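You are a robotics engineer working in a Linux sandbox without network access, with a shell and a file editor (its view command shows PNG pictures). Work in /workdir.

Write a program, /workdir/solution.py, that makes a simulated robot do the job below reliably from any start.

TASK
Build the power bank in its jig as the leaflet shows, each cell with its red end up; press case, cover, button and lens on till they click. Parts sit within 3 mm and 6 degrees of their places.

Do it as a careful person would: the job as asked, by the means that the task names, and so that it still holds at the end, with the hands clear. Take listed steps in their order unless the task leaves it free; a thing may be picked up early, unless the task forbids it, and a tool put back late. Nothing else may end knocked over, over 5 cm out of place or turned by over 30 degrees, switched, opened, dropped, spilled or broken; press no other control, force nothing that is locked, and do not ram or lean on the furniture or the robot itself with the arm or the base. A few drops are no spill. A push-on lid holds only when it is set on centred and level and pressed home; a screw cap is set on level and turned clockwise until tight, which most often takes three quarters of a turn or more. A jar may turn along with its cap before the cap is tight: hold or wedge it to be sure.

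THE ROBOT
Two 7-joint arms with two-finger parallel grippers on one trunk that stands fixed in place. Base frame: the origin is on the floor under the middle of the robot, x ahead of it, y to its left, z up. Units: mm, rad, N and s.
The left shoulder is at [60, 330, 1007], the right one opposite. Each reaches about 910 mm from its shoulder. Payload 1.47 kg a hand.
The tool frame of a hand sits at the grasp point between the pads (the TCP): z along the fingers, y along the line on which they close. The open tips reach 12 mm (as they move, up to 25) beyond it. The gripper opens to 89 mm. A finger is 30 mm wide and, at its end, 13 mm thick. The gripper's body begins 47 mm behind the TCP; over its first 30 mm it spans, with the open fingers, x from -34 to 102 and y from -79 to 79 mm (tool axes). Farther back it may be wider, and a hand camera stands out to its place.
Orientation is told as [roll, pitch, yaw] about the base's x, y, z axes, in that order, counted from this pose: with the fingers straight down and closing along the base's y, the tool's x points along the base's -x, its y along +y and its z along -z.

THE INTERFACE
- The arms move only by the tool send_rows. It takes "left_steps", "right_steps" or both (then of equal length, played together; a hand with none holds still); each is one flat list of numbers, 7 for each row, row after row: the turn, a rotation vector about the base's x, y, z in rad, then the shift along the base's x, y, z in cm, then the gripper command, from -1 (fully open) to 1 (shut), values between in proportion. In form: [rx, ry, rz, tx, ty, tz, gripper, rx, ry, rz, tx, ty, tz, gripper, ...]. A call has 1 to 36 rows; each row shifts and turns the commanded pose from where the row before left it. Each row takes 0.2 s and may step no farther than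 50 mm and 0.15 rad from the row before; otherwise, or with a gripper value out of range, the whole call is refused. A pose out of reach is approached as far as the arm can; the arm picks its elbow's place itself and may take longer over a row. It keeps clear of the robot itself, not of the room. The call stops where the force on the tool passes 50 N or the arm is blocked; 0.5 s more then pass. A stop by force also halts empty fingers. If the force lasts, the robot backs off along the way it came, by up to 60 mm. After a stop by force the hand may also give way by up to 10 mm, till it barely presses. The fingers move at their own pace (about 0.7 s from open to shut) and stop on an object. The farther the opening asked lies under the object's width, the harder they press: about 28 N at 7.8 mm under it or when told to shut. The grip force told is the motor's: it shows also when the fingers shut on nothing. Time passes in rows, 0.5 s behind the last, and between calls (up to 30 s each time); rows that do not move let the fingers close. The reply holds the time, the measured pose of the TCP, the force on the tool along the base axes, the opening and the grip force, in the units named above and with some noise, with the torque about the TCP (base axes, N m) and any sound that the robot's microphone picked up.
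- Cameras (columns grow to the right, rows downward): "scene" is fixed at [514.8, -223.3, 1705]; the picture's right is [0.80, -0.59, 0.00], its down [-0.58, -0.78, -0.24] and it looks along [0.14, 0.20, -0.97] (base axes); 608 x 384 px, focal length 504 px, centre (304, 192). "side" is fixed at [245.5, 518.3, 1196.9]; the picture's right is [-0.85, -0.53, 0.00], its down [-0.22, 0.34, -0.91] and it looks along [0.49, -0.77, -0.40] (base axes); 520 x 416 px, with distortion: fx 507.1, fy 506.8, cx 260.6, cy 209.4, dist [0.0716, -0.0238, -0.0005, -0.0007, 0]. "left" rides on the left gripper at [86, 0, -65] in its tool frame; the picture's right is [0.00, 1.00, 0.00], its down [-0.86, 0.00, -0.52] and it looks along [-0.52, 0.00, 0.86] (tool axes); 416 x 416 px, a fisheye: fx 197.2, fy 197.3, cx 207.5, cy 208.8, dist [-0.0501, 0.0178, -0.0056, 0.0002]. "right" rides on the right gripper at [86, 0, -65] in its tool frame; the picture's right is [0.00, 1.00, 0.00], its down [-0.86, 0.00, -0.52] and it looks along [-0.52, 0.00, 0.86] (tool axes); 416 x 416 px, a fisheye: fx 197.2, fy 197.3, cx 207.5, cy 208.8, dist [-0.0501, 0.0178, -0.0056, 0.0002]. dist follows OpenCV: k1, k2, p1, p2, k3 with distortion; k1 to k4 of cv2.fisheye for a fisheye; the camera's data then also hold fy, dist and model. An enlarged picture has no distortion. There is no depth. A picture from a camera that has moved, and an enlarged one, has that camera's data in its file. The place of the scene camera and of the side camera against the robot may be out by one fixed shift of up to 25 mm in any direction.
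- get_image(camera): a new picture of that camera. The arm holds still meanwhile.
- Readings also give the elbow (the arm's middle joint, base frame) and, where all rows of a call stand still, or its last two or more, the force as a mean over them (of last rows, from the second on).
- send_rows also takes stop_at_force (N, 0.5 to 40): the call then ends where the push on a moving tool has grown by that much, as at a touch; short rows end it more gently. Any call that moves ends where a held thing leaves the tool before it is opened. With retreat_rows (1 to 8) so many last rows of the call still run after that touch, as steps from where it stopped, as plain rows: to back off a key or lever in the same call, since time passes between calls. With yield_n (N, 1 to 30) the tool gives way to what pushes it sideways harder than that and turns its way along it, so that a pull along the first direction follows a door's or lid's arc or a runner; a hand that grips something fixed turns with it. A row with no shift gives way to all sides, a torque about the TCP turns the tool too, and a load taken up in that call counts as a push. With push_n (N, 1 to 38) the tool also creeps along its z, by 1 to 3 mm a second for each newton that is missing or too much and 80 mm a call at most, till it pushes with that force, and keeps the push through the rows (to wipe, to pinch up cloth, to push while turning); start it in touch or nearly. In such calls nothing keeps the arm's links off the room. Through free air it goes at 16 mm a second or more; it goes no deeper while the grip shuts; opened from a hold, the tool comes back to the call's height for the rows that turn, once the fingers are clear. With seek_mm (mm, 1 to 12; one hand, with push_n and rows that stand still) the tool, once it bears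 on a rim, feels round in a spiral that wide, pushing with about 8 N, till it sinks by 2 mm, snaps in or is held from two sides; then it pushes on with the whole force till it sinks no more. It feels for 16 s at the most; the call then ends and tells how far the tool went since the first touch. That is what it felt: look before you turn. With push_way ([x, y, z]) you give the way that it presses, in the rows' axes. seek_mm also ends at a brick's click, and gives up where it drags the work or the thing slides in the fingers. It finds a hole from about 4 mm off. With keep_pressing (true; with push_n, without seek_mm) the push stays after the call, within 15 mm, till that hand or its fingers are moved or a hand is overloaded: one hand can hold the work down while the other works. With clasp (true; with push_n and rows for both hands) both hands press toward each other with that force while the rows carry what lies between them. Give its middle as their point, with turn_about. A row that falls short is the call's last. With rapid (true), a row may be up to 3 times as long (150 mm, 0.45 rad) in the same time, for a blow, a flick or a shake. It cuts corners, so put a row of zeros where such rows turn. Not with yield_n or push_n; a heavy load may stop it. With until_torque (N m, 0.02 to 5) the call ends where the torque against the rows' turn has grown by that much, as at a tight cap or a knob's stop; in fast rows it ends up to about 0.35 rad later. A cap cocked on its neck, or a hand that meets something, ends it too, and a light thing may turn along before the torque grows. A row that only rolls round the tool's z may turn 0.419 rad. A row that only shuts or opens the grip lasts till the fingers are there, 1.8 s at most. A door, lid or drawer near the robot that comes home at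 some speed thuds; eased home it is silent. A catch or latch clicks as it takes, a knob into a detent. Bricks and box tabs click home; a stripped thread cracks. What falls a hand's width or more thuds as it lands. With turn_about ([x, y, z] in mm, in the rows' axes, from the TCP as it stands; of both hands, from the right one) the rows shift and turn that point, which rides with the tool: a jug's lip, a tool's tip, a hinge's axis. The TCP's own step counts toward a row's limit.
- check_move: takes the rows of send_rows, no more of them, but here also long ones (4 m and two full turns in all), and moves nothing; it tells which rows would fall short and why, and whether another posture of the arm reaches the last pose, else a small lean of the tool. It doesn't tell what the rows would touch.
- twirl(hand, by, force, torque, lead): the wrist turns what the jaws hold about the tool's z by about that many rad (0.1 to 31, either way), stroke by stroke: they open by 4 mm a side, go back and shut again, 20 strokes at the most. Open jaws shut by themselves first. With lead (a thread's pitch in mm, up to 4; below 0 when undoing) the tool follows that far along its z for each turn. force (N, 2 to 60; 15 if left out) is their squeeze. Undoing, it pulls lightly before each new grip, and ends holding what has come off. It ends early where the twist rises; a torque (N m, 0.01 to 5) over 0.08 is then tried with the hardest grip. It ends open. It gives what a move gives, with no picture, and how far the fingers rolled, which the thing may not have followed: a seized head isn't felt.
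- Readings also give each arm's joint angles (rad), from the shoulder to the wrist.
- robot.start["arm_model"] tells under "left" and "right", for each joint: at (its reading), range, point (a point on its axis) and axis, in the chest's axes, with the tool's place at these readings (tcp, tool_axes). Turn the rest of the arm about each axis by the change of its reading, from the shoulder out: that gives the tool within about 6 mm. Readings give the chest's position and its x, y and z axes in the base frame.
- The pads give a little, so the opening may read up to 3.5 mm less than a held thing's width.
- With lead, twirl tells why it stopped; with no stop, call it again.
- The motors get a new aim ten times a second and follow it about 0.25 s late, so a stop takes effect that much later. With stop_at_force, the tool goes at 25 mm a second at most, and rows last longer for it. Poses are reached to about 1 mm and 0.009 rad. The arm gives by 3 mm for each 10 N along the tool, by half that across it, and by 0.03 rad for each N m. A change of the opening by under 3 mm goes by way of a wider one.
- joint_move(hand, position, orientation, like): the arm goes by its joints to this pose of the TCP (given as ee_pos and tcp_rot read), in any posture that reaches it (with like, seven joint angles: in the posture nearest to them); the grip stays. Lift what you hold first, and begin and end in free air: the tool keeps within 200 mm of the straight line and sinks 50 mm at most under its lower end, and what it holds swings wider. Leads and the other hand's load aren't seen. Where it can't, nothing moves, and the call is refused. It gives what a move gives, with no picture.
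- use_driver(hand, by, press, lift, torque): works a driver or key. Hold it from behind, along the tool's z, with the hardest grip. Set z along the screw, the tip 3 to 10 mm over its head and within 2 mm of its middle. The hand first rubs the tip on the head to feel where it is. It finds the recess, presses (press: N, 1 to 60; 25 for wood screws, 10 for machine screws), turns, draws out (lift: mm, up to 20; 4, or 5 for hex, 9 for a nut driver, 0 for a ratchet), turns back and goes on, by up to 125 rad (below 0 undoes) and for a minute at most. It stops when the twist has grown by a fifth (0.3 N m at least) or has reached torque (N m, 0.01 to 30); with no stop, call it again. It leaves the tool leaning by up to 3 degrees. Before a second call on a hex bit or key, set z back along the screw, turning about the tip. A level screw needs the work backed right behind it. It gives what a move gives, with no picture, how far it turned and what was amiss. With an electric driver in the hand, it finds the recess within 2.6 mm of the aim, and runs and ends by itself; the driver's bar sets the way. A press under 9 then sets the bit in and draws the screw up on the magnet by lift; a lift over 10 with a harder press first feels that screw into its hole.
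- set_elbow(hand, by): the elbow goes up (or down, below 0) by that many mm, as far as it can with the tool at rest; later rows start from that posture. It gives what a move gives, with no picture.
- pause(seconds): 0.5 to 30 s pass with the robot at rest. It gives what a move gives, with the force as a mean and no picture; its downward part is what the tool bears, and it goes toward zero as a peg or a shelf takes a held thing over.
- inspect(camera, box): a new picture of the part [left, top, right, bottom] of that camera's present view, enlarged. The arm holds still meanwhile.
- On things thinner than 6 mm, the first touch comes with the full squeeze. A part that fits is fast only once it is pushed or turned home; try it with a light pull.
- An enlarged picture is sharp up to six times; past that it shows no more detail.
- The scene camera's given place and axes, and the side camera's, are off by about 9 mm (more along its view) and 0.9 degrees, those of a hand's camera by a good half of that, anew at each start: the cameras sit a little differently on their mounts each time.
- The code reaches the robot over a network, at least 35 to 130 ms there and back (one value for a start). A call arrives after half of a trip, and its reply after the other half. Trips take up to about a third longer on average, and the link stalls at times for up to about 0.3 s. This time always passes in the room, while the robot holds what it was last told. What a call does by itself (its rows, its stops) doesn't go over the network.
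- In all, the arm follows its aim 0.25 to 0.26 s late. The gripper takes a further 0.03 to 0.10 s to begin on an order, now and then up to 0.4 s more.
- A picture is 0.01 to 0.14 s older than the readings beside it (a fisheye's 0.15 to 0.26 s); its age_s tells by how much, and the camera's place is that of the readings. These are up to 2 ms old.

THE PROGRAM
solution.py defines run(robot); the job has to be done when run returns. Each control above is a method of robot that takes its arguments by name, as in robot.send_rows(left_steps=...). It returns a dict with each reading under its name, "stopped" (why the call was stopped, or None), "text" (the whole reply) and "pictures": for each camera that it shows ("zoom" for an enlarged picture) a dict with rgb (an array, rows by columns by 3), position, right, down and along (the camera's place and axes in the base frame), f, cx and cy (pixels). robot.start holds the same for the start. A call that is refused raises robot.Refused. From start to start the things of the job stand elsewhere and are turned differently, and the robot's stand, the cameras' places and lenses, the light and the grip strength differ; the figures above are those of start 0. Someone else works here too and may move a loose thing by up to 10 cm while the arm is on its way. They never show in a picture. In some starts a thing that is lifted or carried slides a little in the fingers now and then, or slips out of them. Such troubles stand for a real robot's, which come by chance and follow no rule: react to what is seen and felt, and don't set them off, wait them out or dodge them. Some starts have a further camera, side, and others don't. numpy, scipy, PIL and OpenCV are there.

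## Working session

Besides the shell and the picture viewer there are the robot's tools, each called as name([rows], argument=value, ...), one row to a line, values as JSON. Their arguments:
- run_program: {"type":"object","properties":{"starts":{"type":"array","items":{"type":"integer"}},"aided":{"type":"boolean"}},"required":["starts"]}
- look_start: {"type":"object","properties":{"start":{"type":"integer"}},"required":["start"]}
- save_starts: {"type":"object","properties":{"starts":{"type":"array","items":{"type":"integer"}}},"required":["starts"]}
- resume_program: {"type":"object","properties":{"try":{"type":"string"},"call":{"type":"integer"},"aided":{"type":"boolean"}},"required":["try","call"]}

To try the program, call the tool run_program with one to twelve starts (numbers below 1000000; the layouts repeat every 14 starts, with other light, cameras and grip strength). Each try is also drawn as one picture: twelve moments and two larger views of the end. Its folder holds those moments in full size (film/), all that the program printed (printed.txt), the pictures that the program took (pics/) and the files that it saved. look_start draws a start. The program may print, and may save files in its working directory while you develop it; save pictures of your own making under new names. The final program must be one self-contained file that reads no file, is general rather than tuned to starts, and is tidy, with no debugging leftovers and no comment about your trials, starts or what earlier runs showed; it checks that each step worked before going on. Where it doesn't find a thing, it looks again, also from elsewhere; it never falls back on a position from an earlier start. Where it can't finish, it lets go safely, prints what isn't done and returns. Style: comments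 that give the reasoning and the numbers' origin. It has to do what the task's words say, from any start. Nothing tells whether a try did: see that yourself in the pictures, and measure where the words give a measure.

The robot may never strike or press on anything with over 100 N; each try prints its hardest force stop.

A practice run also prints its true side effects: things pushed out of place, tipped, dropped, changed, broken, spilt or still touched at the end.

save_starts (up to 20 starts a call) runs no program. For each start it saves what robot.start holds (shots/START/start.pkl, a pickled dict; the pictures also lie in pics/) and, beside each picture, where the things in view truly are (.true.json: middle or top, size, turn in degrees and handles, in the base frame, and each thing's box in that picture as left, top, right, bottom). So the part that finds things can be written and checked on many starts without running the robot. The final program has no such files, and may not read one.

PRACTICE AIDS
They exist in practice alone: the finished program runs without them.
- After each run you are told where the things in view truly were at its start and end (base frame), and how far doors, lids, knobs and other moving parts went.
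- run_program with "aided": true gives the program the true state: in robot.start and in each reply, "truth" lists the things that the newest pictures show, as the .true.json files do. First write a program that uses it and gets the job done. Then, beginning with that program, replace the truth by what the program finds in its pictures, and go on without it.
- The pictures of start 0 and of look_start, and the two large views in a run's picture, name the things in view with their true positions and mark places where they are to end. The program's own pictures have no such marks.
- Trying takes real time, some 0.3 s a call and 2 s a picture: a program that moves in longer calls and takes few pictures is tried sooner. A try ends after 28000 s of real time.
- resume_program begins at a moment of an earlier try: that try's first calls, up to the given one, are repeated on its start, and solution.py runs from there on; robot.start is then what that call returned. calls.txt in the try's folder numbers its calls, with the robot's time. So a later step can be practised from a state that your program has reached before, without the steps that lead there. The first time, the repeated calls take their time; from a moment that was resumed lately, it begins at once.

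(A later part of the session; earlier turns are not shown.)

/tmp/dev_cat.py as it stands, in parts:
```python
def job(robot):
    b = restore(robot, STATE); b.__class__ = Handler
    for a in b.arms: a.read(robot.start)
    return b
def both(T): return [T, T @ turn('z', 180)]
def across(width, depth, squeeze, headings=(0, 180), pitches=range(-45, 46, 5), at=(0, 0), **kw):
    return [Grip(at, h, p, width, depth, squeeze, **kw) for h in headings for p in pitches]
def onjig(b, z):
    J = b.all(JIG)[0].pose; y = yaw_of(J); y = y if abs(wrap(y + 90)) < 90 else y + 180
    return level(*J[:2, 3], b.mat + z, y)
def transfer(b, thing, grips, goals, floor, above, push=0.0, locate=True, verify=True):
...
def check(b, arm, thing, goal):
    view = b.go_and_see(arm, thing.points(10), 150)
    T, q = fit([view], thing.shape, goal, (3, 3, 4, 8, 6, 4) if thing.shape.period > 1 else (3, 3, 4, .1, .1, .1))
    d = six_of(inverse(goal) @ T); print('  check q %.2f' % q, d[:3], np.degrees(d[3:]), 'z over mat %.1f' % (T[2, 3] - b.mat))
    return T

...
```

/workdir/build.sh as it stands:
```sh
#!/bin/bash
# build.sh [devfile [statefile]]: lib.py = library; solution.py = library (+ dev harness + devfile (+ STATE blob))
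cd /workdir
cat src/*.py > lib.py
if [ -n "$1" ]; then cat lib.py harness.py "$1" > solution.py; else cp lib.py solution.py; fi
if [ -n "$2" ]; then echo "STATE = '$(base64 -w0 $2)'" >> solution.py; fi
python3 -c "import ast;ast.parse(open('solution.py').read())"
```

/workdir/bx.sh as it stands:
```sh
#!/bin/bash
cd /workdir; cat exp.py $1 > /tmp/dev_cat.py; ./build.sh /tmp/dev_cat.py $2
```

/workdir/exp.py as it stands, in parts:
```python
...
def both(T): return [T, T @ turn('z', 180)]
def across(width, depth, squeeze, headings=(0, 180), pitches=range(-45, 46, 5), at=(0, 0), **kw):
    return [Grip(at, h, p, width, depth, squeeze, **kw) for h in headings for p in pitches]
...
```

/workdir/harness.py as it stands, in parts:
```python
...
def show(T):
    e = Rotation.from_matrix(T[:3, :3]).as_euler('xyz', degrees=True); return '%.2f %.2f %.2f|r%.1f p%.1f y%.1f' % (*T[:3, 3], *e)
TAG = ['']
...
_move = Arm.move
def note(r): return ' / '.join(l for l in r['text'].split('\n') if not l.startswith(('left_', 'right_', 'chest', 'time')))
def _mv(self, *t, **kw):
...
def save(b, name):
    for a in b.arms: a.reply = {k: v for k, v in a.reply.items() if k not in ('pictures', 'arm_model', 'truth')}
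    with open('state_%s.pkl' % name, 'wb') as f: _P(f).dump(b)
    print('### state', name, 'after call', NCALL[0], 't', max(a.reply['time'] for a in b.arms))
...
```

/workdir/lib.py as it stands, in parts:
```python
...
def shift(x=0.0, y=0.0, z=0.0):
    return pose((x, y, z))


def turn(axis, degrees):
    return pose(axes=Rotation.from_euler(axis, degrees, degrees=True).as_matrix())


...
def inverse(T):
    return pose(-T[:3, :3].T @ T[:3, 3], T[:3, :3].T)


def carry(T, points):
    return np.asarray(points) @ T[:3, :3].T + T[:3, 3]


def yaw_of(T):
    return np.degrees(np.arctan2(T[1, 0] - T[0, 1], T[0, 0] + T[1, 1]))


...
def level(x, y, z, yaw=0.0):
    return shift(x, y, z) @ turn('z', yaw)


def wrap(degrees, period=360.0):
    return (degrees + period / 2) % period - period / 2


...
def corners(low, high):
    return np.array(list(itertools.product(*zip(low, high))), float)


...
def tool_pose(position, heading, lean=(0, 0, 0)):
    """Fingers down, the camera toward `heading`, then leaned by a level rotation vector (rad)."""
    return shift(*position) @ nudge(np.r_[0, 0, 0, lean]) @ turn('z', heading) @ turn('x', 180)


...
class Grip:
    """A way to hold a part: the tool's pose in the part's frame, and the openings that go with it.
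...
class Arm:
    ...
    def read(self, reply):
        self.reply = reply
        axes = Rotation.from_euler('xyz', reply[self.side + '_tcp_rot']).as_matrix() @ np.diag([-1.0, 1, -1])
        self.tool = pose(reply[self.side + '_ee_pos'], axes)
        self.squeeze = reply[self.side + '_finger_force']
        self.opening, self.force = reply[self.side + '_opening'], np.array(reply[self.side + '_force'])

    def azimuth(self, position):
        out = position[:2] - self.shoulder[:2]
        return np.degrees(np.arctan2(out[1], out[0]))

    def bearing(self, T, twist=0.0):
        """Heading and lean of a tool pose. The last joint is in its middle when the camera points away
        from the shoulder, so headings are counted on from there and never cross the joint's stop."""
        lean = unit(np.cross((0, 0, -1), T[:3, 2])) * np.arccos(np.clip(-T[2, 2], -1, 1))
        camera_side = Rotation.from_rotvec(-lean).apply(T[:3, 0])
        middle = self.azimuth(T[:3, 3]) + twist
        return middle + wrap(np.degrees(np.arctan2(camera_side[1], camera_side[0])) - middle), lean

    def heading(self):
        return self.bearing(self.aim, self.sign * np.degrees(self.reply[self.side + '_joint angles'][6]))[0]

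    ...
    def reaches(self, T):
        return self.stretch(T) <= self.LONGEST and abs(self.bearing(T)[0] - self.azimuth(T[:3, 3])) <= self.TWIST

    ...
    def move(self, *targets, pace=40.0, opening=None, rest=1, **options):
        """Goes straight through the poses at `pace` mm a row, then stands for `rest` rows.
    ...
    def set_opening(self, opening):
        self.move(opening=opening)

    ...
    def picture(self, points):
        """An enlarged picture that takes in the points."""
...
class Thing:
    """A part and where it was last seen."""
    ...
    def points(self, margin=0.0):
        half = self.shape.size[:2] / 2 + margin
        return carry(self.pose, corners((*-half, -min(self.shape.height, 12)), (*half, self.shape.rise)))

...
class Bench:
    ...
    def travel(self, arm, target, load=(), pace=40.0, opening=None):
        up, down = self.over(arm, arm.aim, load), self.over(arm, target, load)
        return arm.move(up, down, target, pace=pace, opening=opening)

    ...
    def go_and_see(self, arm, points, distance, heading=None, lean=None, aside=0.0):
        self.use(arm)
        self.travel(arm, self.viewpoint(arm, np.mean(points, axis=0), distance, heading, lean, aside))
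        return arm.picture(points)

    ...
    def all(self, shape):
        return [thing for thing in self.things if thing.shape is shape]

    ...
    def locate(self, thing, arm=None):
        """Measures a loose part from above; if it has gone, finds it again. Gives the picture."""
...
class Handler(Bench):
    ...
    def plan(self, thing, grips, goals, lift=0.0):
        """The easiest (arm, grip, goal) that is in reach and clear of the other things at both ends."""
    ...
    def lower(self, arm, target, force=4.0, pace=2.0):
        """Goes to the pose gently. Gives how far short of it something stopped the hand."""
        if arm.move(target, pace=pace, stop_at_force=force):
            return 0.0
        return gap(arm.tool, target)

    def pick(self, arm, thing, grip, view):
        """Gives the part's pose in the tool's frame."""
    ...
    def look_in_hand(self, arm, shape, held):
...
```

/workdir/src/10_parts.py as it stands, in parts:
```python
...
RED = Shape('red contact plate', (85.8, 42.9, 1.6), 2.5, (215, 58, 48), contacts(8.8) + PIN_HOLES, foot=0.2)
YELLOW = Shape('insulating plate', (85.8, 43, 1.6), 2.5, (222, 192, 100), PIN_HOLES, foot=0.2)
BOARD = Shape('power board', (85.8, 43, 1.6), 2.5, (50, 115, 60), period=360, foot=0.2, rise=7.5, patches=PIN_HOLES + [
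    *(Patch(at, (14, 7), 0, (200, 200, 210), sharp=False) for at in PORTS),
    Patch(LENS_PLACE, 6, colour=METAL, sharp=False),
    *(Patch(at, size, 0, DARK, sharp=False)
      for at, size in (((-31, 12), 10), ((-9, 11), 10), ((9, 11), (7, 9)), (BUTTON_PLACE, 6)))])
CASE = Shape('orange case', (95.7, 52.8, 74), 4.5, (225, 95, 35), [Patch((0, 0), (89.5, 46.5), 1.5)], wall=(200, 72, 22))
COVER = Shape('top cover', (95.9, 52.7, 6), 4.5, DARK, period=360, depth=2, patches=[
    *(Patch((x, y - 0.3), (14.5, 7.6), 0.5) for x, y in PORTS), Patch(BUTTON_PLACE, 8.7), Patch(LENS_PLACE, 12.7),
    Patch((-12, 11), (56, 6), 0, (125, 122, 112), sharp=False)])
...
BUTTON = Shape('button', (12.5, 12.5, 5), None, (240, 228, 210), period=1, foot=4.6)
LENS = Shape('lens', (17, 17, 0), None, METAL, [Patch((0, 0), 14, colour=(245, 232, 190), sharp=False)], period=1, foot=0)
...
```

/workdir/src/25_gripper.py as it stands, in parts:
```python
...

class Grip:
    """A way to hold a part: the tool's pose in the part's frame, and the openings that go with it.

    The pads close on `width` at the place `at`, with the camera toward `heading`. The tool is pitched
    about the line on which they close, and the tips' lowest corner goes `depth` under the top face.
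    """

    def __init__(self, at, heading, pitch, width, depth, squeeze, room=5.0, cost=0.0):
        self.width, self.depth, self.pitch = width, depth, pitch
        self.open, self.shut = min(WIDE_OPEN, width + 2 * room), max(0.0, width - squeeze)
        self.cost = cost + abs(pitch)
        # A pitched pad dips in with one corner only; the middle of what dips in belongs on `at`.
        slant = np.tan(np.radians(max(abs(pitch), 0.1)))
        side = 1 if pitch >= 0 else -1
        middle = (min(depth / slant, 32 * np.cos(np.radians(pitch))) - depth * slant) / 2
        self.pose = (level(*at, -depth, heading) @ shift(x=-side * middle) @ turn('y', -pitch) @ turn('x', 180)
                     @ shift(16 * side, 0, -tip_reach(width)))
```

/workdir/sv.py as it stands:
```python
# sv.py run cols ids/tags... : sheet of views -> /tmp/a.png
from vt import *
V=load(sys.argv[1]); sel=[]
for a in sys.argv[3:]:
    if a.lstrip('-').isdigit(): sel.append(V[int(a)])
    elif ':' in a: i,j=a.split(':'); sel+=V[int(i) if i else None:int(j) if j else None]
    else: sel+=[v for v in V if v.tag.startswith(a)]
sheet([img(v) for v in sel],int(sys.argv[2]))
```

resume_program(try="012_start0", call=145)

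```text
start 0: the program ran to its end; ended at 512 s after 163 calls; force stops 0; side effects: none; picture: runs/015_start0/film.png
truly, at the start (base frame, mm): blue contact plate middle [573.0, 61.0, 745.0], turned -84.0 degrees; grey cell spacer middle [593.0, -289.0, 748.0], turned -92.0 degrees; round cell middle [707.0, -58.0, 773.0], turned -87.0 degrees; round cell middle [710.0, -108.0, 773.0], turned -87.0 degrees; round cell middle [712.0, -157.0, 773.0], turned -87.0 degrees; round cell middle [715.0, -207.0, 773.0], turned -87.0 degrees; round cell middle [659.0, -60.0, 773.0], turned -87.0 degrees; round cell middle [662.0, -110.0, 773.0], turned -87.0 degrees; round cell middle [665.0, -160.0, 773.0], turned -87.0 degrees; round cell middle [667.0, -210.0, 773.0], turned -87.0 degrees; black cell spacer middle [672.0, 61.0, 747.0], turned -107.0 degrees; red contact plate middle [663.0, -306.0, 745.0], turned -85.0 degrees; insulating plate middle [743.0, 60.0, 745.0], turned -90.0 degrees; power board middle [825.0, 23.0, 742.0], turned -112.0 degrees; orange case middle [738.0, -300.0, 774.0], turned -94.0 degrees; top cover middle [777.0, -152.0, 740.0], turned -95.0 degrees
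truly, at the end (base frame, mm): grey cell spacer middle [592.0, -118.0, 761.0], turned -90.0 degrees; round cell middle [604.0, -86.0, 783.0], turned -87.0 degrees; round cell middle [603.0, -107.0, 783.0], turned -85.0 degrees; round cell middle [603.0, -129.0, 783.0], turned -94.0 degrees; round cell middle [603.0, -150.0, 783.0], turned -84.0 degrees; round cell middle [581.0, -86.0, 783.0], turned -86.0 degrees; round cell middle [581.0, -107.0, 783.0], turned -88.0 degrees; round cell middle [581.0, -129.0, 783.0], turned -82.0 degrees; round cell middle [581.0, -150.0, 783.0], turned -79.0 degrees; black cell spacer middle [592.0, -118.0, 815.0], turned -90.0 degrees; red contact plate middle [663.0, -306.0, 745.0], turned -85.0 degrees; insulating plate middle [743.0, 60.0, 745.0], turned -90.0 degrees; power board middle [825.0, 23.0, 742.0], turned -112.0 degrees; orange case middle [738.0, -300.0, 774.0], turned -94.0 degrees; top cover middle [777.0, -152.0, 740.0], turned -95.0 degrees; white push button middle [601.0, -16.0, 741.0], turned -74.0 degrees
.4 send_rows] right joints allow a turn about the tool's z of: [5.76, -1.396] []
   [call 130 t=461.5 send_rows] right joints allow a turn about the tool's z of: [5.76, -1.396] []
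  check q 1.00 [ 0.96 -1.01  0.38]
   [call 133 t=465.1 send_rows] right joints allow a turn about the tool's z of: [4.887, -1.92] []
   [call 136 t=472.2 send_rows] right joints allow a turn about the tool's z of: [1.571, -5.236] []
1.0 [-33.38  10.54  42.86] 79.03956380563409
1.0 [-11.96  10.38  43.2 ] 79.0998475231886
1.0 [ 9.56 10.32 43.43] 79.06319196835204
1.0 [30.99 10.17 43.65] 79.01045305561331
1.0 [-33.35 -10.99  42.73] 79.08319931584401
1.0 [-11.88 -10.9   43.08] 79.16070081724024
1.0 [  9.6  -11.14  43.36] 79.16237492043467
1.0 [ 30.46 -11.97  43.58] 79.12297597673376
### state cells after call 138 t 473.3
== black cell spacer
   [call 139 t=477.1 send_rows] right joints allow a turn about the tool's z of: [1.92, -5.236] []
   [call 140 t=478.3 send_rows] left joints allow a turn about the tool's z of: [5.934, -1.222] []
   [call 142 t=482.5 send_rows] left joints allow a turn about the tool's z of: [4.887, -1.745] []
  plan left pitch 0 heading -107 671.40 60.44 748.09|r0.0 p0.0 y72.7
   [call 145 t=489.8 send_rows] left joints allow a turn about the tool's z of: [1.92, -4.887] []
  remeasure True [0.29 0.15 0.58]
   [call 148 t=492.3 send_rows] left joints allow a turn about the tool's z of: [1.92, -4.887] []
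  lowered: short 0.0 err [-0.68 -1.91  1.34]
   [call 150 t=496.0 send_rows] left joints allow a turn about the tool's z of: [1.92, -4.887] []
  closed 45.4 14.2 [ 0.  -0.3  0.1]
   [call 151 t=497.4 send_rows] left joints allow a turn about the tool's z of: [1.92, -4.887] []
  lifted True 45.4 14.4 None
   [call 152 t=500.5 send_rows] left joints allow a turn about the tool's z of: [2.443, -4.014] []
  carried True 45.4 14.3 None
  in hand q 0.95 [ 0.8   0.13 -0.34] [ 0.05 -0.03 -0.03]
   [call 155 t=502.9 send_rows] left joints allow a turn about the tool's z of: [2.443, -4.014] []
  set: up -2.0 short 0.0 part at [ 0.1   0.41 -1.7 ] F [-0.2  0.3  1.4] w 45.4
   [call 159 t=507.6 send_rows] left joints allow a turn about the tool's z of: [2.443, -4.014] []
   [call 160 t=509.2 send_rows] left joints allow a turn about the tool's z of: [2.443, -4.014] []
   [call 161 t=511.1 send_rows] left joints allow a turn about the tool's z of: [2.443, -4.189] []
  check q 0.98 [ 0.07 -0.17 -1.45] [ 0.02  0.13 -0.1 ] z over mat 79.6
### state black after call 163 t 512.1
```

```bash
cd /workdir && sed -i "s/if not l.startswith(('left_', 'right_', 'chest', 'time')))/if not l.startswith(('left_', 'right_', 'chest', 'time')) and 'joints allow' not in l)/" harness.py && grep -v "joints allow" runs/015_start0/printed.txt | grep -E "cell|set|lowered|check|!!|call" | head -50; tail -14 runs/015_start0/moves.txt | cut -c1-230; python3 sv.py 15 3 -7:-6 -5:
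```

```text
== cell 0 right 0 667.01 -209.76 805.93|r0.0 p0.0 y0.0 plan s 0.8
  lowered: short 0.0 err [ 0.57  0.54 -0.74]
  set: short 0.0 part at [0.5  1.33 9.53] F [-0.4 -1.2  0. ] w 18.3 None
  check q 1.00 [ 0.19 -0.52  0.13]
== cell 1 right 0 664.47 -159.82 805.94|r0.0 p0.0 y0.0 plan s 0.8
  lowered: short 0.0 err [-0.2   0.96  0.78]
  set: short 0.0 part at [ 0.87 -0.5  10.57] F [ 0.1 -0.4 -0.1] w 18.5 None
  check q 1.00 [-0.57 -1.34  0.08]
== cell 2 right 0 661.91 -109.91 806.09|r0.0 p0.0 y0.0 plan s 0.7
  lowered: short 0.0 err [ 0.99 -1.02 -0.15]
  set: short 0.0 part at [ 0.66  0.98 10.54] F [ 0.6 -0.2  0.6] w 18.0 None
  check q 1.00 [-0.28 -1.2   0.35]
== cell 3 right 0 659.35 -60.13 806.04|r0.0 p0.0 y0.0 plan s 0.6
  lowered: short 0.0 err [0.37 0.48 0.25]
  set: short 0.0 part at [ 0.53 -0.51  9.  ] F [ 1.   0.1 -0.5] w 18.6 None
  check q 1.00 [-0.69 -0.93  0.37]
== cell 4 right 0 714.95 -207.31 805.89|r0.0 p0.0 y0.0 plan s 0.6
  lowered: short 0.0 err [-0.87 -1.08 -0.76]
  set: short 0.0 part at [-0.42  0.15 10.12] F [0.1 0.2 0.1] w 18.2 None
  check q 1.00 [-0.83 -0.27  0.29]
== cell 5 right 0 712.38 -157.38 806.02|r0.0 p0.0 y0.0 plan s 0.5
  lowered: short 0.0 err [0.77 0.22 0.86]
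  set: short 10.7 part at [ 1.16 -0.12 21.16] F [-0.4 -0.1  0.1] w 17.7 stopped in row 6 (right hand): the force on the tool changed by as much as was asked; the commanded pose now lies on the row's line, as far along as the tool got
  set2: short 2.9 part at [ 0.04 -2.65  7.96] F [0.3 0.  1.3]
  check q 1.00 [-1.42 -1.5   0.32]
== cell 6 right 0 709.75 -107.47 806.15|r0.0 p0.0 y0.0 plan s 0.4
  lowered: short 0.0 err [ 0.67 -0.17 -0.13]
  set: short 0.0 part at [ 0.47  0.24 10.68] F [-0.3 -3.2 -0.7] w 18.6 None
  check q 1.00 [-0.19 -0.23  0.12]
== cell 7 right 0 707.18 -57.58 806.06|r0.0 p0.0 y0.0 plan s 0.4
  lowered: short 0.0 err [ 0.66  0.11 -0.19]
  set: short 0.0 part at [-0.08 -0.26 11.07] F [-0.6 -0.1 -0.3] w 18.1 None
  check q 1.00 [ 0.96 -1.01  0.38]
### state cells after call 138 t 473.3
== black cell spacer
  lowered: short 0.0 err [-0.68 -1.91  1.34]
  set: up -2.0 short 0.0 part at [ 0.1   0.41 -1.7 ] F [-0.2  0.3  1.4] w 45.4
  check q 0.98 [ 0.07 -0.17 -1.45] [ 0.02  0.13 -0.1 ] z over mat 79.6
### state black after call 163 t 512.1
133 465.1 right to [ 604.84 -149.44  891.83] err [-0.64 -0.66  1.27] rot 0.27 w 30.2 F [ 0.5 -0.2 -0.6] str 515 q [-0.016, 0.438, 0.394, 1.716, -0.194, 1.023, -1.503] {'pace': 40.0, 'opening': None} None
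136 472.2 right to [579.07 -85.01 891.83] err [ 0.83 -0.49 -0.23] rot 0.32 w 30.2 F [-0.5  0.6 -0.4] str 515 q [0.489, 0.417, -0.058, 1.712, 0.026, 1.012, 1.616] {'pace': 40.0, 'opening': None} None
139 477.1 right to [ 400.   -420.    967.03] err [-1.1   0.4   0.77] rot 0.29 w 30.2 F [0.  0.6 1. ] str 345 q [0.126, -0.433, -0.342, 2.435, -0.161, 1.119, 1.333] {'pace': 40.0, 'opening': None} None
140 478.3 left to [ 399.87  419.87 1036.74] err [-0.37 -2.67 -0.74] rot 0.43 w 53.8 F [-0.9 -0.2  0.1] str 391 q [0.887, -0.74, -0.833, 2.227, -0.524, 1.485, 2.093] {} None
142 482.5 left to [660.64  35.13 871.25] err [-1.54  0.87  1.75] rot 0.17 w 53.8 F [-1.   0.1  0.1] str 603 q [0.59, 0.799, -0.218, 1.166, 0.169, 1.192, 1.518] {'pace': 40.0, 'opening': None} None
145 489.8 left to [671.41  60.44 790.58] err [ 0.29  1.86 -2.98] rot 0.31 w 55.9 F [0.  0.1 1. ] str 593 q [0.223, 0.913, 0.295, 1.236, -0.278, 1.031, -1.321] {'pace': 40.0, 'opening': 56.0} None
148 492.3 left to [671.68  60.61 783.16] err [ 1.42 -0.31  0.64] rot 0.28 w 55.9 F [0.5 0.4 0.1] str 593 q [0.223, 0.927, 0.298, 1.222, -0.272, 1.031, -1.325] {'pace': 5} None
149 495.1 left to [671.68  60.61 765.16] err [-0.68 -1.91  1.34] rot 0.24 w 55.9 F [ 0.4 -0.6  0.1] str 592 q [0.227, 0.951, 0.293, 1.232, -0.278, 0.998, -1.318] {'pace': 2.0, 'stop_at_force': 4.0} None
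151 497.4 left to [671.14  59.08 781.23] err [ 0.06 -0.28  0.47] rot 0.47 w 45.4 F [ 0.3 -0.2  0. ] str 593 q [0.229, 0.923, 0.293, 1.234, -0.279, 1.023, -1.314] {'pace': 5} None
152 500.5 left to [ 591.86 -119.98  877.85] err [-0.66  0.98  0.15] rot 0.25 w 45.4 F [ 0.3 -1.4 -0.4] str 632 q [0.576, 0.97, 0.278, 0.857, -0.237, 1.342, -0.787] {'pace': 30, 'opening': None} None
155 502.9 left to [ 591.97 -120.78  851.29] err [0.03 1.28 0.21] rot 0.35 w 45.4 F [0.3 1.  0.3] str 628 q [0.569, 0.979, 0.276, 0.92, -0.244, 1.265, -0.78] {'pace': 15} None
156 505.5 left to [ 591.97 -120.78  834.29] err [0.03 0.48 0.31] rot 0.35 w 45.4 F [-0.2  0.3  1.4] str 626 q [0.569, 0.995, 0.272, 0.942, -0.248, 1.23, -0.777] {'pace': 2.0, 'stop_at_force': 4.0} None
160 509.2 left to [ 591.98 -120.69  859.35] err [0.32 0.39 0.05] rot 0.19 w 56.4 F [-0.5  0.   0.1] str 629 q [0.574, 0.979, 0.274, 0.897, -0.241, 1.29, -0.777] {'pace': 8} None
161 511.1 left to [592.24 -83.22 893.08] err [ 0.06  0.32 -1.08] rot 0.30 w 56.4 F [ 0.2 -0.6  0.1] str 612 q [0.497, 0.824, 0.286, 1.079, -0.225, 1.265, -0.81] {'pace': 40.0, 'opening': None} None
```

View /tmp/a.png

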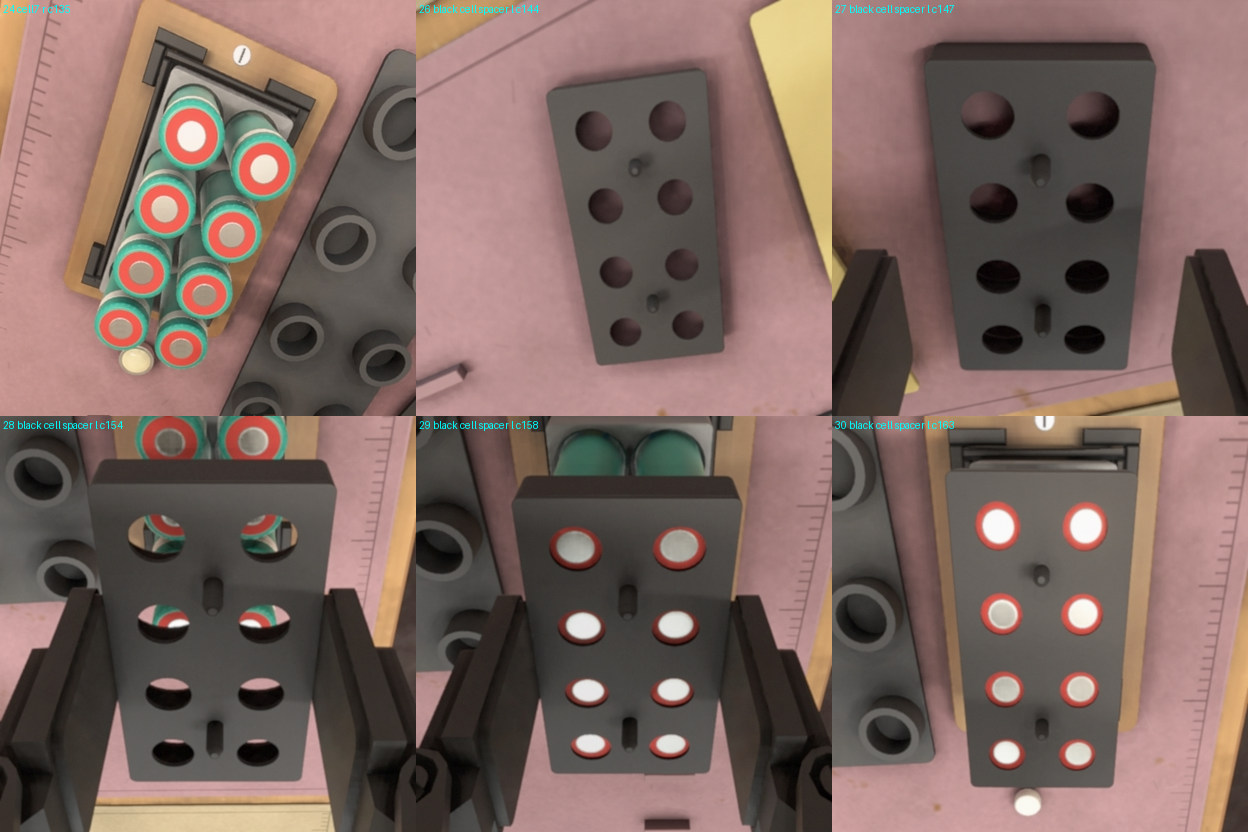

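```bash
cd /workdir
cat > d5.py <<'EOF'

def run(robot):
    b = job(robot)
    K = level(*b.K[:3, 3], yaw_of(b.K)); K = K if abs(wrap(yaw_of(K) + 90)) < 90 else K @ turn('z', 180); b.K = K
    R = transfer(b, b.all(RED)[0], across(86, 4.5, 3.0, headings=(90, -90)), both(shift(z=1.8) @ K), K[2, 3] - b.mat, 9)
    Y = transfer(b, b.all(YELLOW)[0], across(86, 4.5, 3.0, headings=(90, -90)), both(shift(z=3.5) @ K), K[2, 3] - b.mat, 8)
    save(b, 'yellow')
    P = transfer(b, b.all(BOARD)[0], across(35, -1.0, 4.0, headings=(90, -90), at=(-22.5, -10), room=4), [shift(z=5.2) @ K], 0, 6, push=1.0)
    b.P = P
    save(b, 'board')
EOF
python3 - <<'EOF'
p='/workdir/src/25_gripper.py'; s=open(p).read()
print(s[s.index('class Grip'):])
EOF
```

```text
class Grip:
    """A way to hold a part: the tool's pose in the part's frame, and the openings that go with it.

    The pads close on `width` at the place `at`, with the camera toward `heading`. The tool is pitched
    about the line on which they close, and the tips' lowest corner goes `depth` under the top face.
    """

    def __init__(self, at, heading, pitch, width, depth, squeeze, room=5.0, cost=0.0):
        self.width, self.depth, self.pitch = width, depth, pitch
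        self.open, self.shut = min(WIDE_OPEN, width + 2 * room), max(0.0, width - squeeze)
        self.cost = cost + abs(pitch)
        # A pitched pad dips in with one corner only; the middle of what dips in belongs on `at`.
        slant = np.tan(np.radians(max(abs(pitch), 0.1)))
        side = 1 if pitch >= 0 else -1
        middle = (min(depth / slant, 32 * np.cos(np.radians(pitch))) - depth * slant) / 2
        self.pose = (level(*at, -depth, heading) @ shift(x=-side * middle) @ turn('y', -pitch) @ turn('x', 180)
                     @ shift(16 * side, 0, -tip_reach(width)))
```

```bash
cd /workdir && python3 - <<'EOF'
p='/workdir/src/25_gripper.py'; s=open(p).read()
s=s.replace("self.pose = (level(*at, -depth, heading) @","self.pose = (shift(*at) @ level(0, 0, -depth, heading) @")
open(p,'w').write(s)
p='/workdir/d5.py'; s=open(p).read()
s=s.replace("across(35, -1.0, 4.0, headings=(90, -90), at=(-22.5, -10), room=4)","across(35, 6.5, 4.0, headings=(90, -90), at=(-22.5, -10, 7.5), room=4)")
open(p,'w').write(s)
EOF
./bx.sh d5.py runs/015_start0/state_black.pkl; tail -1 runs/015_start0/calls.txt
```

```text
308 512.1 s inspect
```

resume_program(try="015_start0", call=308)

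```text
start 0: the program ran to its end; ended at 606 s after 68 calls; force stops 0; side effects: none; picture: runs/016_start0/film.png
truly, at the start (base frame, mm): blue contact plate middle [573.0, 61.0, 745.0], turned -84.0 degrees; grey cell spacer middle [593.0, -289.0, 748.0], turned -92.0 degrees; round cell middle [707.0, -58.0, 773.0], turned -87.0 degrees; round cell middle [710.0, -108.0, 773.0], turned -87.0 degrees; round cell middle [712.0, -157.0, 773.0], turned -87.0 degrees; round cell middle [715.0, -207.0, 773.0], turned -87.0 degrees; round cell middle [659.0, -60.0, 773.0], turned -87.0 degrees; round cell middle [662.0, -110.0, 773.0], turned -87.0 degrees; round cell middle [665.0, -160.0, 773.0], turned -87.0 degrees; round cell middle [667.0, -210.0, 773.0], turned -87.0 degrees; black cell spacer middle [672.0, 61.0, 747.0], turned -107.0 degrees; red contact plate middle [663.0, -306.0, 745.0], turned -85.0 degrees; insulating plate middle [743.0, 60.0, 745.0], turned -90.0 degrees; power board middle [825.0, 23.0, 742.0], turned -112.0 degrees; orange case middle [738.0, -300.0, 774.0], turned -94.0 degrees; top cover middle [777.0, -152.0, 740.0], turned -95.0 degrees
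truly, at the end (base frame, mm): grey cell spacer middle [592.0, -118.0, 761.0], turned -90.0 degrees; round cell middle [604.0, -86.0, 783.0], turned -85.0 degrees; round cell middle [603.0, -108.0, 783.0], turned -80.0 degrees; round cell middle [603.0, -129.0, 783.0], turned -95.0 degrees; round cell middle [603.0, -150.0, 783.0], turned -84.0 degrees; round cell middle [582.0, -86.0, 783.0], turned -87.0 degrees; round cell middle [582.0, -107.0, 783.0], turned -87.0 degrees; round cell middle [582.0, -129.0, 783.0], turned -82.0 degrees; round cell middle [582.0, -150.0, 783.0], turned -79.0 degrees; black cell spacer middle [593.0, -118.0, 815.0], turned -91.0 degrees; red contact plate middle [592.0, -118.0, 817.0], turned -91.0 degrees; insulating plate middle [592.0, -118.0, 819.0], turned -91.0 degrees; power board middle [592.0, -117.0, 825.0], turned -91.0 degrees; orange case middle [738.0, -300.0, 774.0], turned -94.0 degrees; top cover middle [777.0, -152.0, 740.0], turned -95.0 degrees; white push button middle [601.0, -16.0, 741.0], turned -74.0 degrees
== red contact plate
  plan right pitch 5 heading 5 662.89 -305.85 745.48|r-0.1 p-0.1 y95.4
  remeasure True [-0.   -0.07  0.22]
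  lowered: short 0.0 err [ 0.4  -0.1   0.02]
  closed 86.0 6.8 [ 0.2 -0.3  0.4]
  lifted True 86.0 7.2 None
  carried True 86.0 7.0 None
  in hand q 0.95 [ 0.49 -0.6   0.58] [0.79 0.8  0.45]
  set: up 4.8 short 0.0 part at [-0.15  0.63  4.22] F [ 0.4  0.2 -0.6] w 86.0
  check q 0.94 [-0.04  0.06 -0.42] [ 0.52  0.18 -0.27] z over mat 81.0
== insulating plate
  plan left pitch 10 heading -0 743.19 60.12 745.68|r-0.0 p-0.1 y89.8
  remeasure True [ 0.01 -0.01  0.38]
  lowered: short 0.0 err [-0.34 -0.99 -0.25]
  closed 85.9 6.7 [1.  0.3 0.7]
  lifted True 85.9 7.5 None
  carried True 85.9 7.3 None
  in hand q 0.99 [-0.56 -0.03  0.23] [ 0.49 -0.46  0.22]
  set: up 2.6 short 0.0 part at [-0.17 -0.42  2.99] F [-0.2 -0.4 -1.1] w 85.9
  check q 0.98 [-0.43  0.23 -0.19] [ 0.01 -0.05 -0.02] z over mat 83.0
### state yellow after call 46 t 577.5
== power board
  plan left pitch 30 heading -22 824.87 23.09 739.40|r0.1 p0.4 y-112.2
  remeasure True [ 0.03  0.1  -0.5 ]
  lowered: short 0.0 err [-1.79  1.02  0.41]
  closed 34.9 10.7 [ 0.3  0.2 -0.6]
  lifted True 34.9 11.4 None
  carried True 34.9 10.7 None
  in hand q 0.91 [-0.38 -0.37 -0.87] [-0.47 -0.6   0.28]
  set: up -1.0 short 0.0 part at [-0.42  0.83 -0.86] F [-0.1 -0.8  0.4] w 34.9
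  check q 0.97 [-0.17  0.03  0.05] [ 0.45  0.66 -0.84] z over mat 84.9
### state board after call 68 t 605.6
```

```bash
cd /workdir
cat > d6.py <<'EOF'

def run(robot):
    b = job(robot)
    thing = b.all(CASE)[0]; TAG[0] = 'case'
    J = onjig(b, 93.6); print('jig', show(J), 'K', show(b.K), 'P', show(b.P), 'G', show(b.G))
    top = level(*b.P[:2, 3], b.mat + 93.6, yaw_of(b.P))
    view = b.locate(thing)
    arm, grip, goal = b.plan(thing, across(53, 18, 8.0), both(top), lift=60)
    print('  plan', arm.side, 'pitch', grip.pitch, 'heading %.0f' % arm.bearing(thing.pose @ grip.pose)[0], show(thing.pose))
    held = b.pick(arm, thing, grip, view)
    load = b.load(CASE, held)
    ok = b.travel(arm, shift(z=85) @ goal @ inverse(held), load, pace=30)
    new, q = b.look_in_hand(arm, CASE, held)
    if q > 0.5: held = new
    place = goal @ inverse(held)
    arm.move(shift(z=76) @ place, pace=5)
    for z in (66, 55, 40, 25, 12, 4, 0, -3):
        short = b.lower(arm, shift(z=z) @ place, force=8, pace=3)
        print('  z', z, 'short %.1f' % short, 'part at', (arm.tool @ held - goal)[:3, 3], 'F', arm.force, 'w', arm.opening, arm.reply['stopped'])
        if short: break
    arm.picture(Thing(CASE, arm.tool @ held).points(12))
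    b.held, b.goal = held, goal
    arm.set_opening(grip.open)
    arm.move(shift(z=30) @ arm.aim, pace=8)
    thing.pose = arm.tool @ shift(z=30) @ held
    b.O = check(b, arm, thing, thing.pose)
    save(b, 'case_on')
EOF
./bx.sh d6.py runs/016_start0/state_board.pkl; tail -1 runs/016_start0/calls.txt
```

```text
376 605.6 s inspect
```

resume_program(try="016_start0", call=376)

```text
start 0: the program ran to its end; ended at 651 s after 30 calls; force stops 0; side effects: none; picture: runs/017_start0/film.png
truly, at the start (base frame, mm): blue contact plate middle [573.0, 61.0, 745.0], turned -84.0 degrees; grey cell spacer middle [593.0, -289.0, 748.0], turned -92.0 degrees; round cell middle [707.0, -58.0, 773.0], turned -87.0 degrees; round cell middle [710.0, -108.0, 773.0], turned -87.0 degrees; round cell middle [712.0, -157.0, 773.0], turned -87.0 degrees; round cell middle [715.0, -207.0, 773.0], turned -87.0 degrees; round cell middle [659.0, -60.0, 773.0], turned -87.0 degrees; round cell middle [662.0, -110.0, 773.0], turned -87.0 degrees; round cell middle [665.0, -160.0, 773.0], turned -87.0 degrees; round cell middle [667.0, -210.0, 773.0], turned -87.0 degrees; black cell spacer middle [672.0, 61.0, 747.0], turned -107.0 degrees; red contact plate middle [663.0, -306.0, 745.0], turned -85.0 degrees; insulating plate middle [743.0, 60.0, 745.0], turned -90.0 degrees; power board middle [825.0, 23.0, 742.0], turned -112.0 degrees; orange case middle [738.0, -300.0, 774.0], turned -94.0 degrees; top cover middle [777.0, -152.0, 740.0], turned -95.0 degrees
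truly, at the end (base frame, mm): grey cell spacer middle [592.0, -118.0, 761.0], turned -91.0 degrees; round cell middle [604.0, -86.0, 783.0], turned -85.0 degrees; round cell middle [603.0, -108.0, 783.0], turned -80.0 degrees; round cell middle [603.0, -129.0, 783.0], turned -95.0 degrees; round cell middle [603.0, -150.0, 783.0], turned -84.0 degrees; round cell middle [582.0, -86.0, 783.0], turned -87.0 degrees; round cell middle [582.0, -107.0, 783.0], turned -88.0 degrees; round cell middle [582.0, -129.0, 783.0], turned -82.0 degrees; round cell middle [581.0, -150.0, 783.0], turned -80.0 degrees; black cell spacer middle [592.0, -118.0, 815.0], turned -91.0 degrees; red contact plate middle [592.0, -118.0, 817.0], turned -91.0 degrees; insulating plate middle [592.0, -118.0, 819.0], turned -91.0 degrees; power board middle [592.0, -117.0, 825.0], turned -91.0 degrees; orange case middle [592.0, -118.0, 794.0], turned -91.0 degrees; top cover middle [777.0, -152.0, 740.0], turned -95.0 degrees; white push button middle [601.0, -16.0, 741.0], turned -74.0 degrees
jig 591.66 -118.05 830.63|r0.0 p0.0 y-90.0 K 592.21 -117.85 816.68|r0.0 p0.0 y-90.5 P 592.24 -117.68 821.92|r0.4 p0.7 y-91.3 G 591.95 -117.23 772.87|r-0.5 p0.7 y90.2
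  plan right pitch 0 heading -94 738.24 -300.22 811.33|r0.0 p-0.0 y86.4
  remeasure True [0.06 0.01 0.09]
  lowered: short 0.0 err [ 1.11 -1.38 -1.67]
  closed 53.3 27.4 [-0.4  0.2 -0.2]
  lifted True 53.3 28.0 None
  in hand q 0.93 [-0.44 -1.17  0.05] [0.35 0.24 0.03]
  z 66 short 0.0 part at [-0.13  0.19 66.25] F [-0.3 -0.2 -0.8] w 52.8 None
  z 55 short 0.0 part at [-0.03 -0.31 54.65] F [-0.2 -0.6 -0.9] w 52.8 None
  z 40 short 0.0 part at [-0.63 -0.21 40.15] F [-0.3 -0.1 -0.3] w 52.8 None
  z 25 short 0.0 part at [-1.03  0.19 25.25] F [-0.4 -0.5 -1. ] w 52.8 None
  z 12 short 0.0 part at [-0.14  0.17 11.95] F [ 0.3 -0.1 -0.6] w 52.8 None
  z 4 short 0.0 part at [0.06 0.07 4.25] F [ 1.2  0.  -1.4] w 52.8 None
  z 0 short 0.0 part at [-0.14 -0.74  0.95] F [-1.5 -2.4  1.1] w 52.8 None
  z -3 short 4.0 part at [-0.13 -0.74  0.94] F [-1.5 -1.9  5.3] w 52.8 None
  check q 1.00 [-1.    0.71  2.53] [0.33 0.13 0.01] z over mat 94.4
### state case_on after call 30 t 651.2
```

```bash
cd /workdir && cat > d7.py <<'EOF'

def run(robot):
    b = job(robot); arm = b.right; TAG[0] = 'press'
    O = level(*b.O[:3, 3], yaw_of(b.O))
    grip = Grip((0, 0, 0), 180, 0, 44, 0, 0)
    T = O @ grip.pose
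    if not arm.reaches(T) or abs(arm.bearing(T)[0] - arm.heading()) > 90: T = T @ turn('z', 180)
    b.travel(arm, shift(z=5) @ T, opening=44)
    short = b.lower(arm, shift(z=-5) @ T, force=3, pace=1)
    print('touch', (arm.tool - T)[:3, 3], arm.force)
    for k in range(12):
        arm.move(shift(z=-1) @ arm.aim, rest=2)
        print(k, (arm.tool - T)[:3, 3], arm.force, arm.opening)
        if arm.force[2] > 35: break
    print(arm.reply.keys())
    arm.move(shift(z=25) @ T, pace=8)
    thing = Thing(CASE, O)
    b.O = check(b, arm, thing, O)
    save(b, 'case')
    thing = b.all(COVER)[0]; TAG[0] = 'cover'
    b.locate(thing)
    print(show(thing.pose))
    arm.picture(carry(thing.pose, corners((20, -15, 0), (50, 15, 0))))
    arm.picture(carry(thing.pose, corners((-50, -25, 0), (-20, 5, 0))))
    for s in (BUTTON, LENS):
        t = b.all(s)[0]; TAG[0] = s.name
        b.go_and_see(b.right, t.points(10), 130, b.right.azimuth(t.place) + (100 if s is BUTTON else -100))
        T = tool_pose(t.place + (0, 0, 45), 180)
        b.travel(b.right, T @ shift(x=20)); b.right.picture(t.points(10))
EOF
sed -i 's/^def across(width, depth, squeeze, headings=(0, 180), pitches=range(-45, 46, 5), at=(0, 0)/def across(width, depth, squeeze, headings=(0, 180), pitches=range(-45, 46, 5), at=(0, 0, 0)/' exp.py
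python3 - <<'EOF'
p='/workdir/d7.py'; s=open(p).read()
s=s[:s.index("    for s in (BUTTON, LENS):")]
s+='''    for s in (BUTTON, LENS):
        t = b.all(s)[0]; TAG[0] = s.name
        b.go_and_see(b.right, t.points(10), 130, b.right.azimuth(t.place) + (100 if s is BUTTON else -100))
        print(show(t.pose))
'''
open(p,'w').write(s)
EOF
./bx.sh d7.py runs/017_start0/state_case_on.pkl; tail -1 runs/017_start0/calls.txt
```

```text
406 651.2 s inspect
```

resume_program(try="017_start0", call=406)

```text
start 0: the program ran to its end; ended at 696 s after 31 calls; force stops 0; side effects: none; picture: runs/018_start0/film.png
truly, at the start (base frame, mm): blue contact plate middle [573.0, 61.0, 745.0], turned -84.0 degrees; grey cell spacer middle [593.0, -289.0, 748.0], turned -92.0 degrees; round cell middle [707.0, -58.0, 773.0], turned -87.0 degrees; round cell middle [710.0, -108.0, 773.0], turned -87.0 degrees; round cell middle [712.0, -157.0, 773.0], turned -87.0 degrees; round cell middle [715.0, -207.0, 773.0], turned -87.0 degrees; round cell middle [659.0, -60.0, 773.0], turned -87.0 degrees; round cell middle [662.0, -110.0, 773.0], turned -87.0 degrees; round cell middle [665.0, -160.0, 773.0], turned -87.0 degrees; round cell middle [667.0, -210.0, 773.0], turned -87.0 degrees; black cell spacer middle [672.0, 61.0, 747.0], turned -107.0 degrees; red contact plate middle [663.0, -306.0, 745.0], turned -85.0 degrees; insulating plate middle [743.0, 60.0, 745.0], turned -90.0 degrees; power board middle [825.0, 23.0, 742.0], turned -112.0 degrees; orange case middle [738.0, -300.0, 774.0], turned -94.0 degrees; top cover middle [777.0, -152.0, 740.0], turned -95.0 degrees
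truly, at the end (base frame, mm): grey cell spacer middle [592.0, -118.0, 761.0], turned -91.0 degrees; round cell middle [604.0, -86.0, 783.0], turned -85.0 degrees; round cell middle [582.0, -86.0, 783.0], turned -87.0 degrees; round cell middle [582.0, -107.0, 783.0], turned -87.0 degrees; round cell middle [582.0, -129.0, 783.0], turned -82.0 degrees; round cell middle [582.0, -150.0, 783.0], turned -79.0 degrees; black cell spacer middle [592.0, -118.0, 815.0], turned -91.0 degrees; red contact plate middle [592.0, -118.0, 817.0], turned -91.0 degrees; insulating plate middle [592.0, -118.0, 819.0], turned -91.0 degrees; power board middle [592.0, -117.0, 825.0], turned -91.0 degrees; orange case middle [592.0, -118.0, 794.0], turned -92.0 degrees; top cover middle [777.0, -152.0, 740.0], turned -95.0 degrees; white push button middle [601.0, -16.0, 741.0], turned -74.0 degrees; torch lens middle [598.0, -207.0, 742.0], turned -84.0 degrees; power bank foot middle [592.0, -118.0, 751.0], turned -90.0 degrees; cell rack middle [687.0, -134.0, 746.0], turned -87.0 degrees
touch [ 0.73  0.89 -0.65] [-0.1 -1.   0.3]
0 [ 0.63  0.39 -0.65] [-0.1  0.4  2.7] 44.2
1 [ 0.63  0.39 -0.65] [ 0.3 -0.2  2.1] 44.2
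2 [ 0.63  0.39 -0.75] [-1.2 -1.6  4.7] 44.2
3 [ 0.73  0.39 -0.85] [-2.1 -1.5  7.5] 44.1
4 [ 0.83  0.39 -0.95] [-2.5 -1.5  8. ] 44.1
   !! move fell short right [ 592.23 -133.43  849.5 ] [ 0.17 -0.17  4.7 ] None 
5 [ 0.83  0.39 -0.95] [-1.9 -1.   8.8] 44.8
6 [ 1.23  0.39 -1.05] [-3.3 -1.4 11.5] 45.3
7 [ 1.03  0.09 -1.05] [-3.5 -1.5 11.5] 45.3
8 [ 0.93  0.09 -1.05] [-2.1 -1.5 13.1] 45.3
9 [ 0.93  0.09 -1.15] [-3.7 -1.5 14.3] 45.3
   !! move fell short right [ 592.4 -133.6  849.2] [ 0.2 -0.3  4.8] None 
10 [ 1.03  0.09 -1.15] [-4.  -1.7 16. ] 45.7
11 [ 1.23  0.09 -1.25] [-4.4 -1.2 17.8] 45.7
dict_keys(['stopped', 'text', 'time', 'left_ee_pos', 'left_tcp_rot', 'left_force', 'left_mean force', 'left_ft_torque', 'left_opening', 'left_finger_force', 'left_joint angles', 'left_elbow', 'right_ee_pos', 'right_tcp_rot', 'right_force', 'right_mean force', 'right_ft_torque', 'right_opening', 'right_finger_force', 'right_joint angles', 'right_elbow', "right joints allow a turn about the tool's z of", 'chest position', 'chest axes', 'pictures'])
   [call 15 t=670.6 send_rows] stopped in row 4 (right hand): the held thing left the tool; the commanded pose is now the measured one []
   !! move fell short right [ 591.57 -133.99  880.15] [ -1.27  -0.11 -22.55] stopped in row 4 (right hand): the held thing left the tool; the commanded pose is now the measured one stopped in row 4 (right hand): the held thing left the tool; the commanded pose is now the measured one
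  check q 1.00 [ 0.01 -0.38 -0.08] [ 0.19  0.17 -0.1 ] z over mat 94.3
### state case after call 18 t 673.6
777.16 -152.02 743.05|r0.0 p-0.1 y-95.2
601.06 -16.00 745.08|r-0.0 p-0.0 y-0.0
597.35 -206.79 745.81|r0.0 p0.0 y-0.0
```

```bash
cd /workdir && cat > d8.py <<'EOF'

def run(robot):
    b = job(robot); arm = b.right; TAG[0] = 'press'
    O = level(*b.O[:3, 3], yaw_of(b.O))
    grip = Grip((0, 0, 0), 180, 0, 44, 0, 0)
    T = O @ grip.pose
    if not arm.reaches(T) or abs(arm.bearing(T)[0] - arm.heading()) > 90: T = T @ turn('z', 180)
    b.travel(arm, shift(z=3) @ T, opening=44)
    for f in (20, 26, 32, 38):
        arm.move(rest=10, push_n=f)
        print(f, (arm.tool - T)[:3, 3], arm.force, arm.opening, arm.reply.get('right_mean force'), arm.reply['time'])
    arm.move(shift(z=25) @ T, pace=8)
    thing = Thing(CASE, O)
    b.O = check(b, arm, thing, O)
    save(b, 'case')
EOF
./bx.sh d8.py runs/017_start0/state_case_on.pkl; python3 sv.py 18 4 1:
```

```text
(no output)
```

resume_program(try="017_start0", call=406)

```text
start 0: the program ran to its end; ended at 668 s after 9 calls; force stops 0; side effects: none; picture: runs/019_start0/film.png
truly, at the start (base frame, mm): blue contact plate middle [573.0, 61.0, 745.0], turned -84.0 degrees; grey cell spacer middle [593.0, -289.0, 748.0], turned -92.0 degrees; round cell middle [707.0, -58.0, 773.0], turned -87.0 degrees; round cell middle [710.0, -108.0, 773.0], turned -87.0 degrees; round cell middle [712.0, -157.0, 773.0], turned -87.0 degrees; round cell middle [715.0, -207.0, 773.0], turned -87.0 degrees; round cell middle [659.0, -60.0, 773.0], turned -87.0 degrees; round cell middle [662.0, -110.0, 773.0], turned -87.0 degrees; round cell middle [665.0, -160.0, 773.0], turned -87.0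 degrees; round cell middle [667.0, -210.0, 773.0], turned -87.0 degrees; black cell spacer middle [672.0, 61.0, 747.0], turned -107.0 degrees; red contact plate middle [663.0, -306.0, 745.0], turned -85.0 degrees; insulating plate middle [743.0, 60.0, 745.0], turned -90.0 degrees; power board middle [825.0, 23.0, 742.0], turned -112.0 degrees; orange case middle [738.0, -300.0, 774.0], turned -94.0 degrees; top cover middle [777.0, -152.0, 740.0], turned -95.0 degrees
truly, at the end (base frame, mm): black cell spacer middle [592.0, -118.0, 815.0], turned -91.0 degrees; insulating plate middle [592.0, -118.0, 819.0], turned -91.0 degrees; power board middle [592.0, -117.0, 825.0], turned -91.0 degrees; orange case middle [592.0, -118.0, 794.0], turned -92.0 degrees; top cover middle [777.0, -152.0, 740.0], turned -95.0 degrees; white push button middle [601.0, -16.0, 741.0], turned -74.0 degrees; torch lens middle [598.0, -207.0, 742.0], turned -84.0 degrees; power bank foot middle [592.0, -118.0, 751.0], turned -90.0 degrees; cell rack middle [687.0, -134.0, 746.0], turned -87.0 degrees; smartphone frame middle [635.0, 372.0, 755.0], turned -90.0 degrees; loudspeaker middle [630.0, 464.0, 745.0], turned -90.0 degrees; lower inner cover middle [585.0, 237.0, 744.0], turned -90.0 degrees; main camera middle [690.0, 467.0, 747.0], turned -90.0 degrees; blue back shell middle [715.0, 237.0, 743.0], turned -90.0 degrees; upper inner cover middle [780.0, 387.0, 744.0], turned -90.0 degrees
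20 [ 2.13 -1.21 -1.65] [-6.7 -2.6 20.3] 46.5 [-5.31, -2.67, 16.47] 655.5
26 [ 2.23 -1.11 -1.75] [-9.6 -3.5 26. ] 46.5 [-9.05, -3.91, 25.41] 658.1
32 [ 2.63 -1.11 -1.95] [-11.5  -5.5  31.9] 47.1 [-11.48, -5.02, 31.48] 660.6
38 [ 4.93 -1.41 -3.85] [-9.8 -5.6 37.8] 48.8 [-10.33, -5.24, 36.08] 663.2
   [call 6 t=664.8 send_rows] stopped in row 5 (right hand): the held thing left the tool; the commanded pose is now the measured one []
   !! move fell short right [ 591.57 -133.99  880.15] [ -4.17  -1.11 -25.55] stopped in row 5 (right hand): the held thing left the tool; the commanded pose is now the measured one stopped in row 5 (right hand): the held thing left the tool; the commanded pose is now the measured one
  check q 1.00 [-0.1   0.19 -0.07] [ 0.17  0.08 -0.32] z over mat 94.3
### state case after call 9 t 667.9
```

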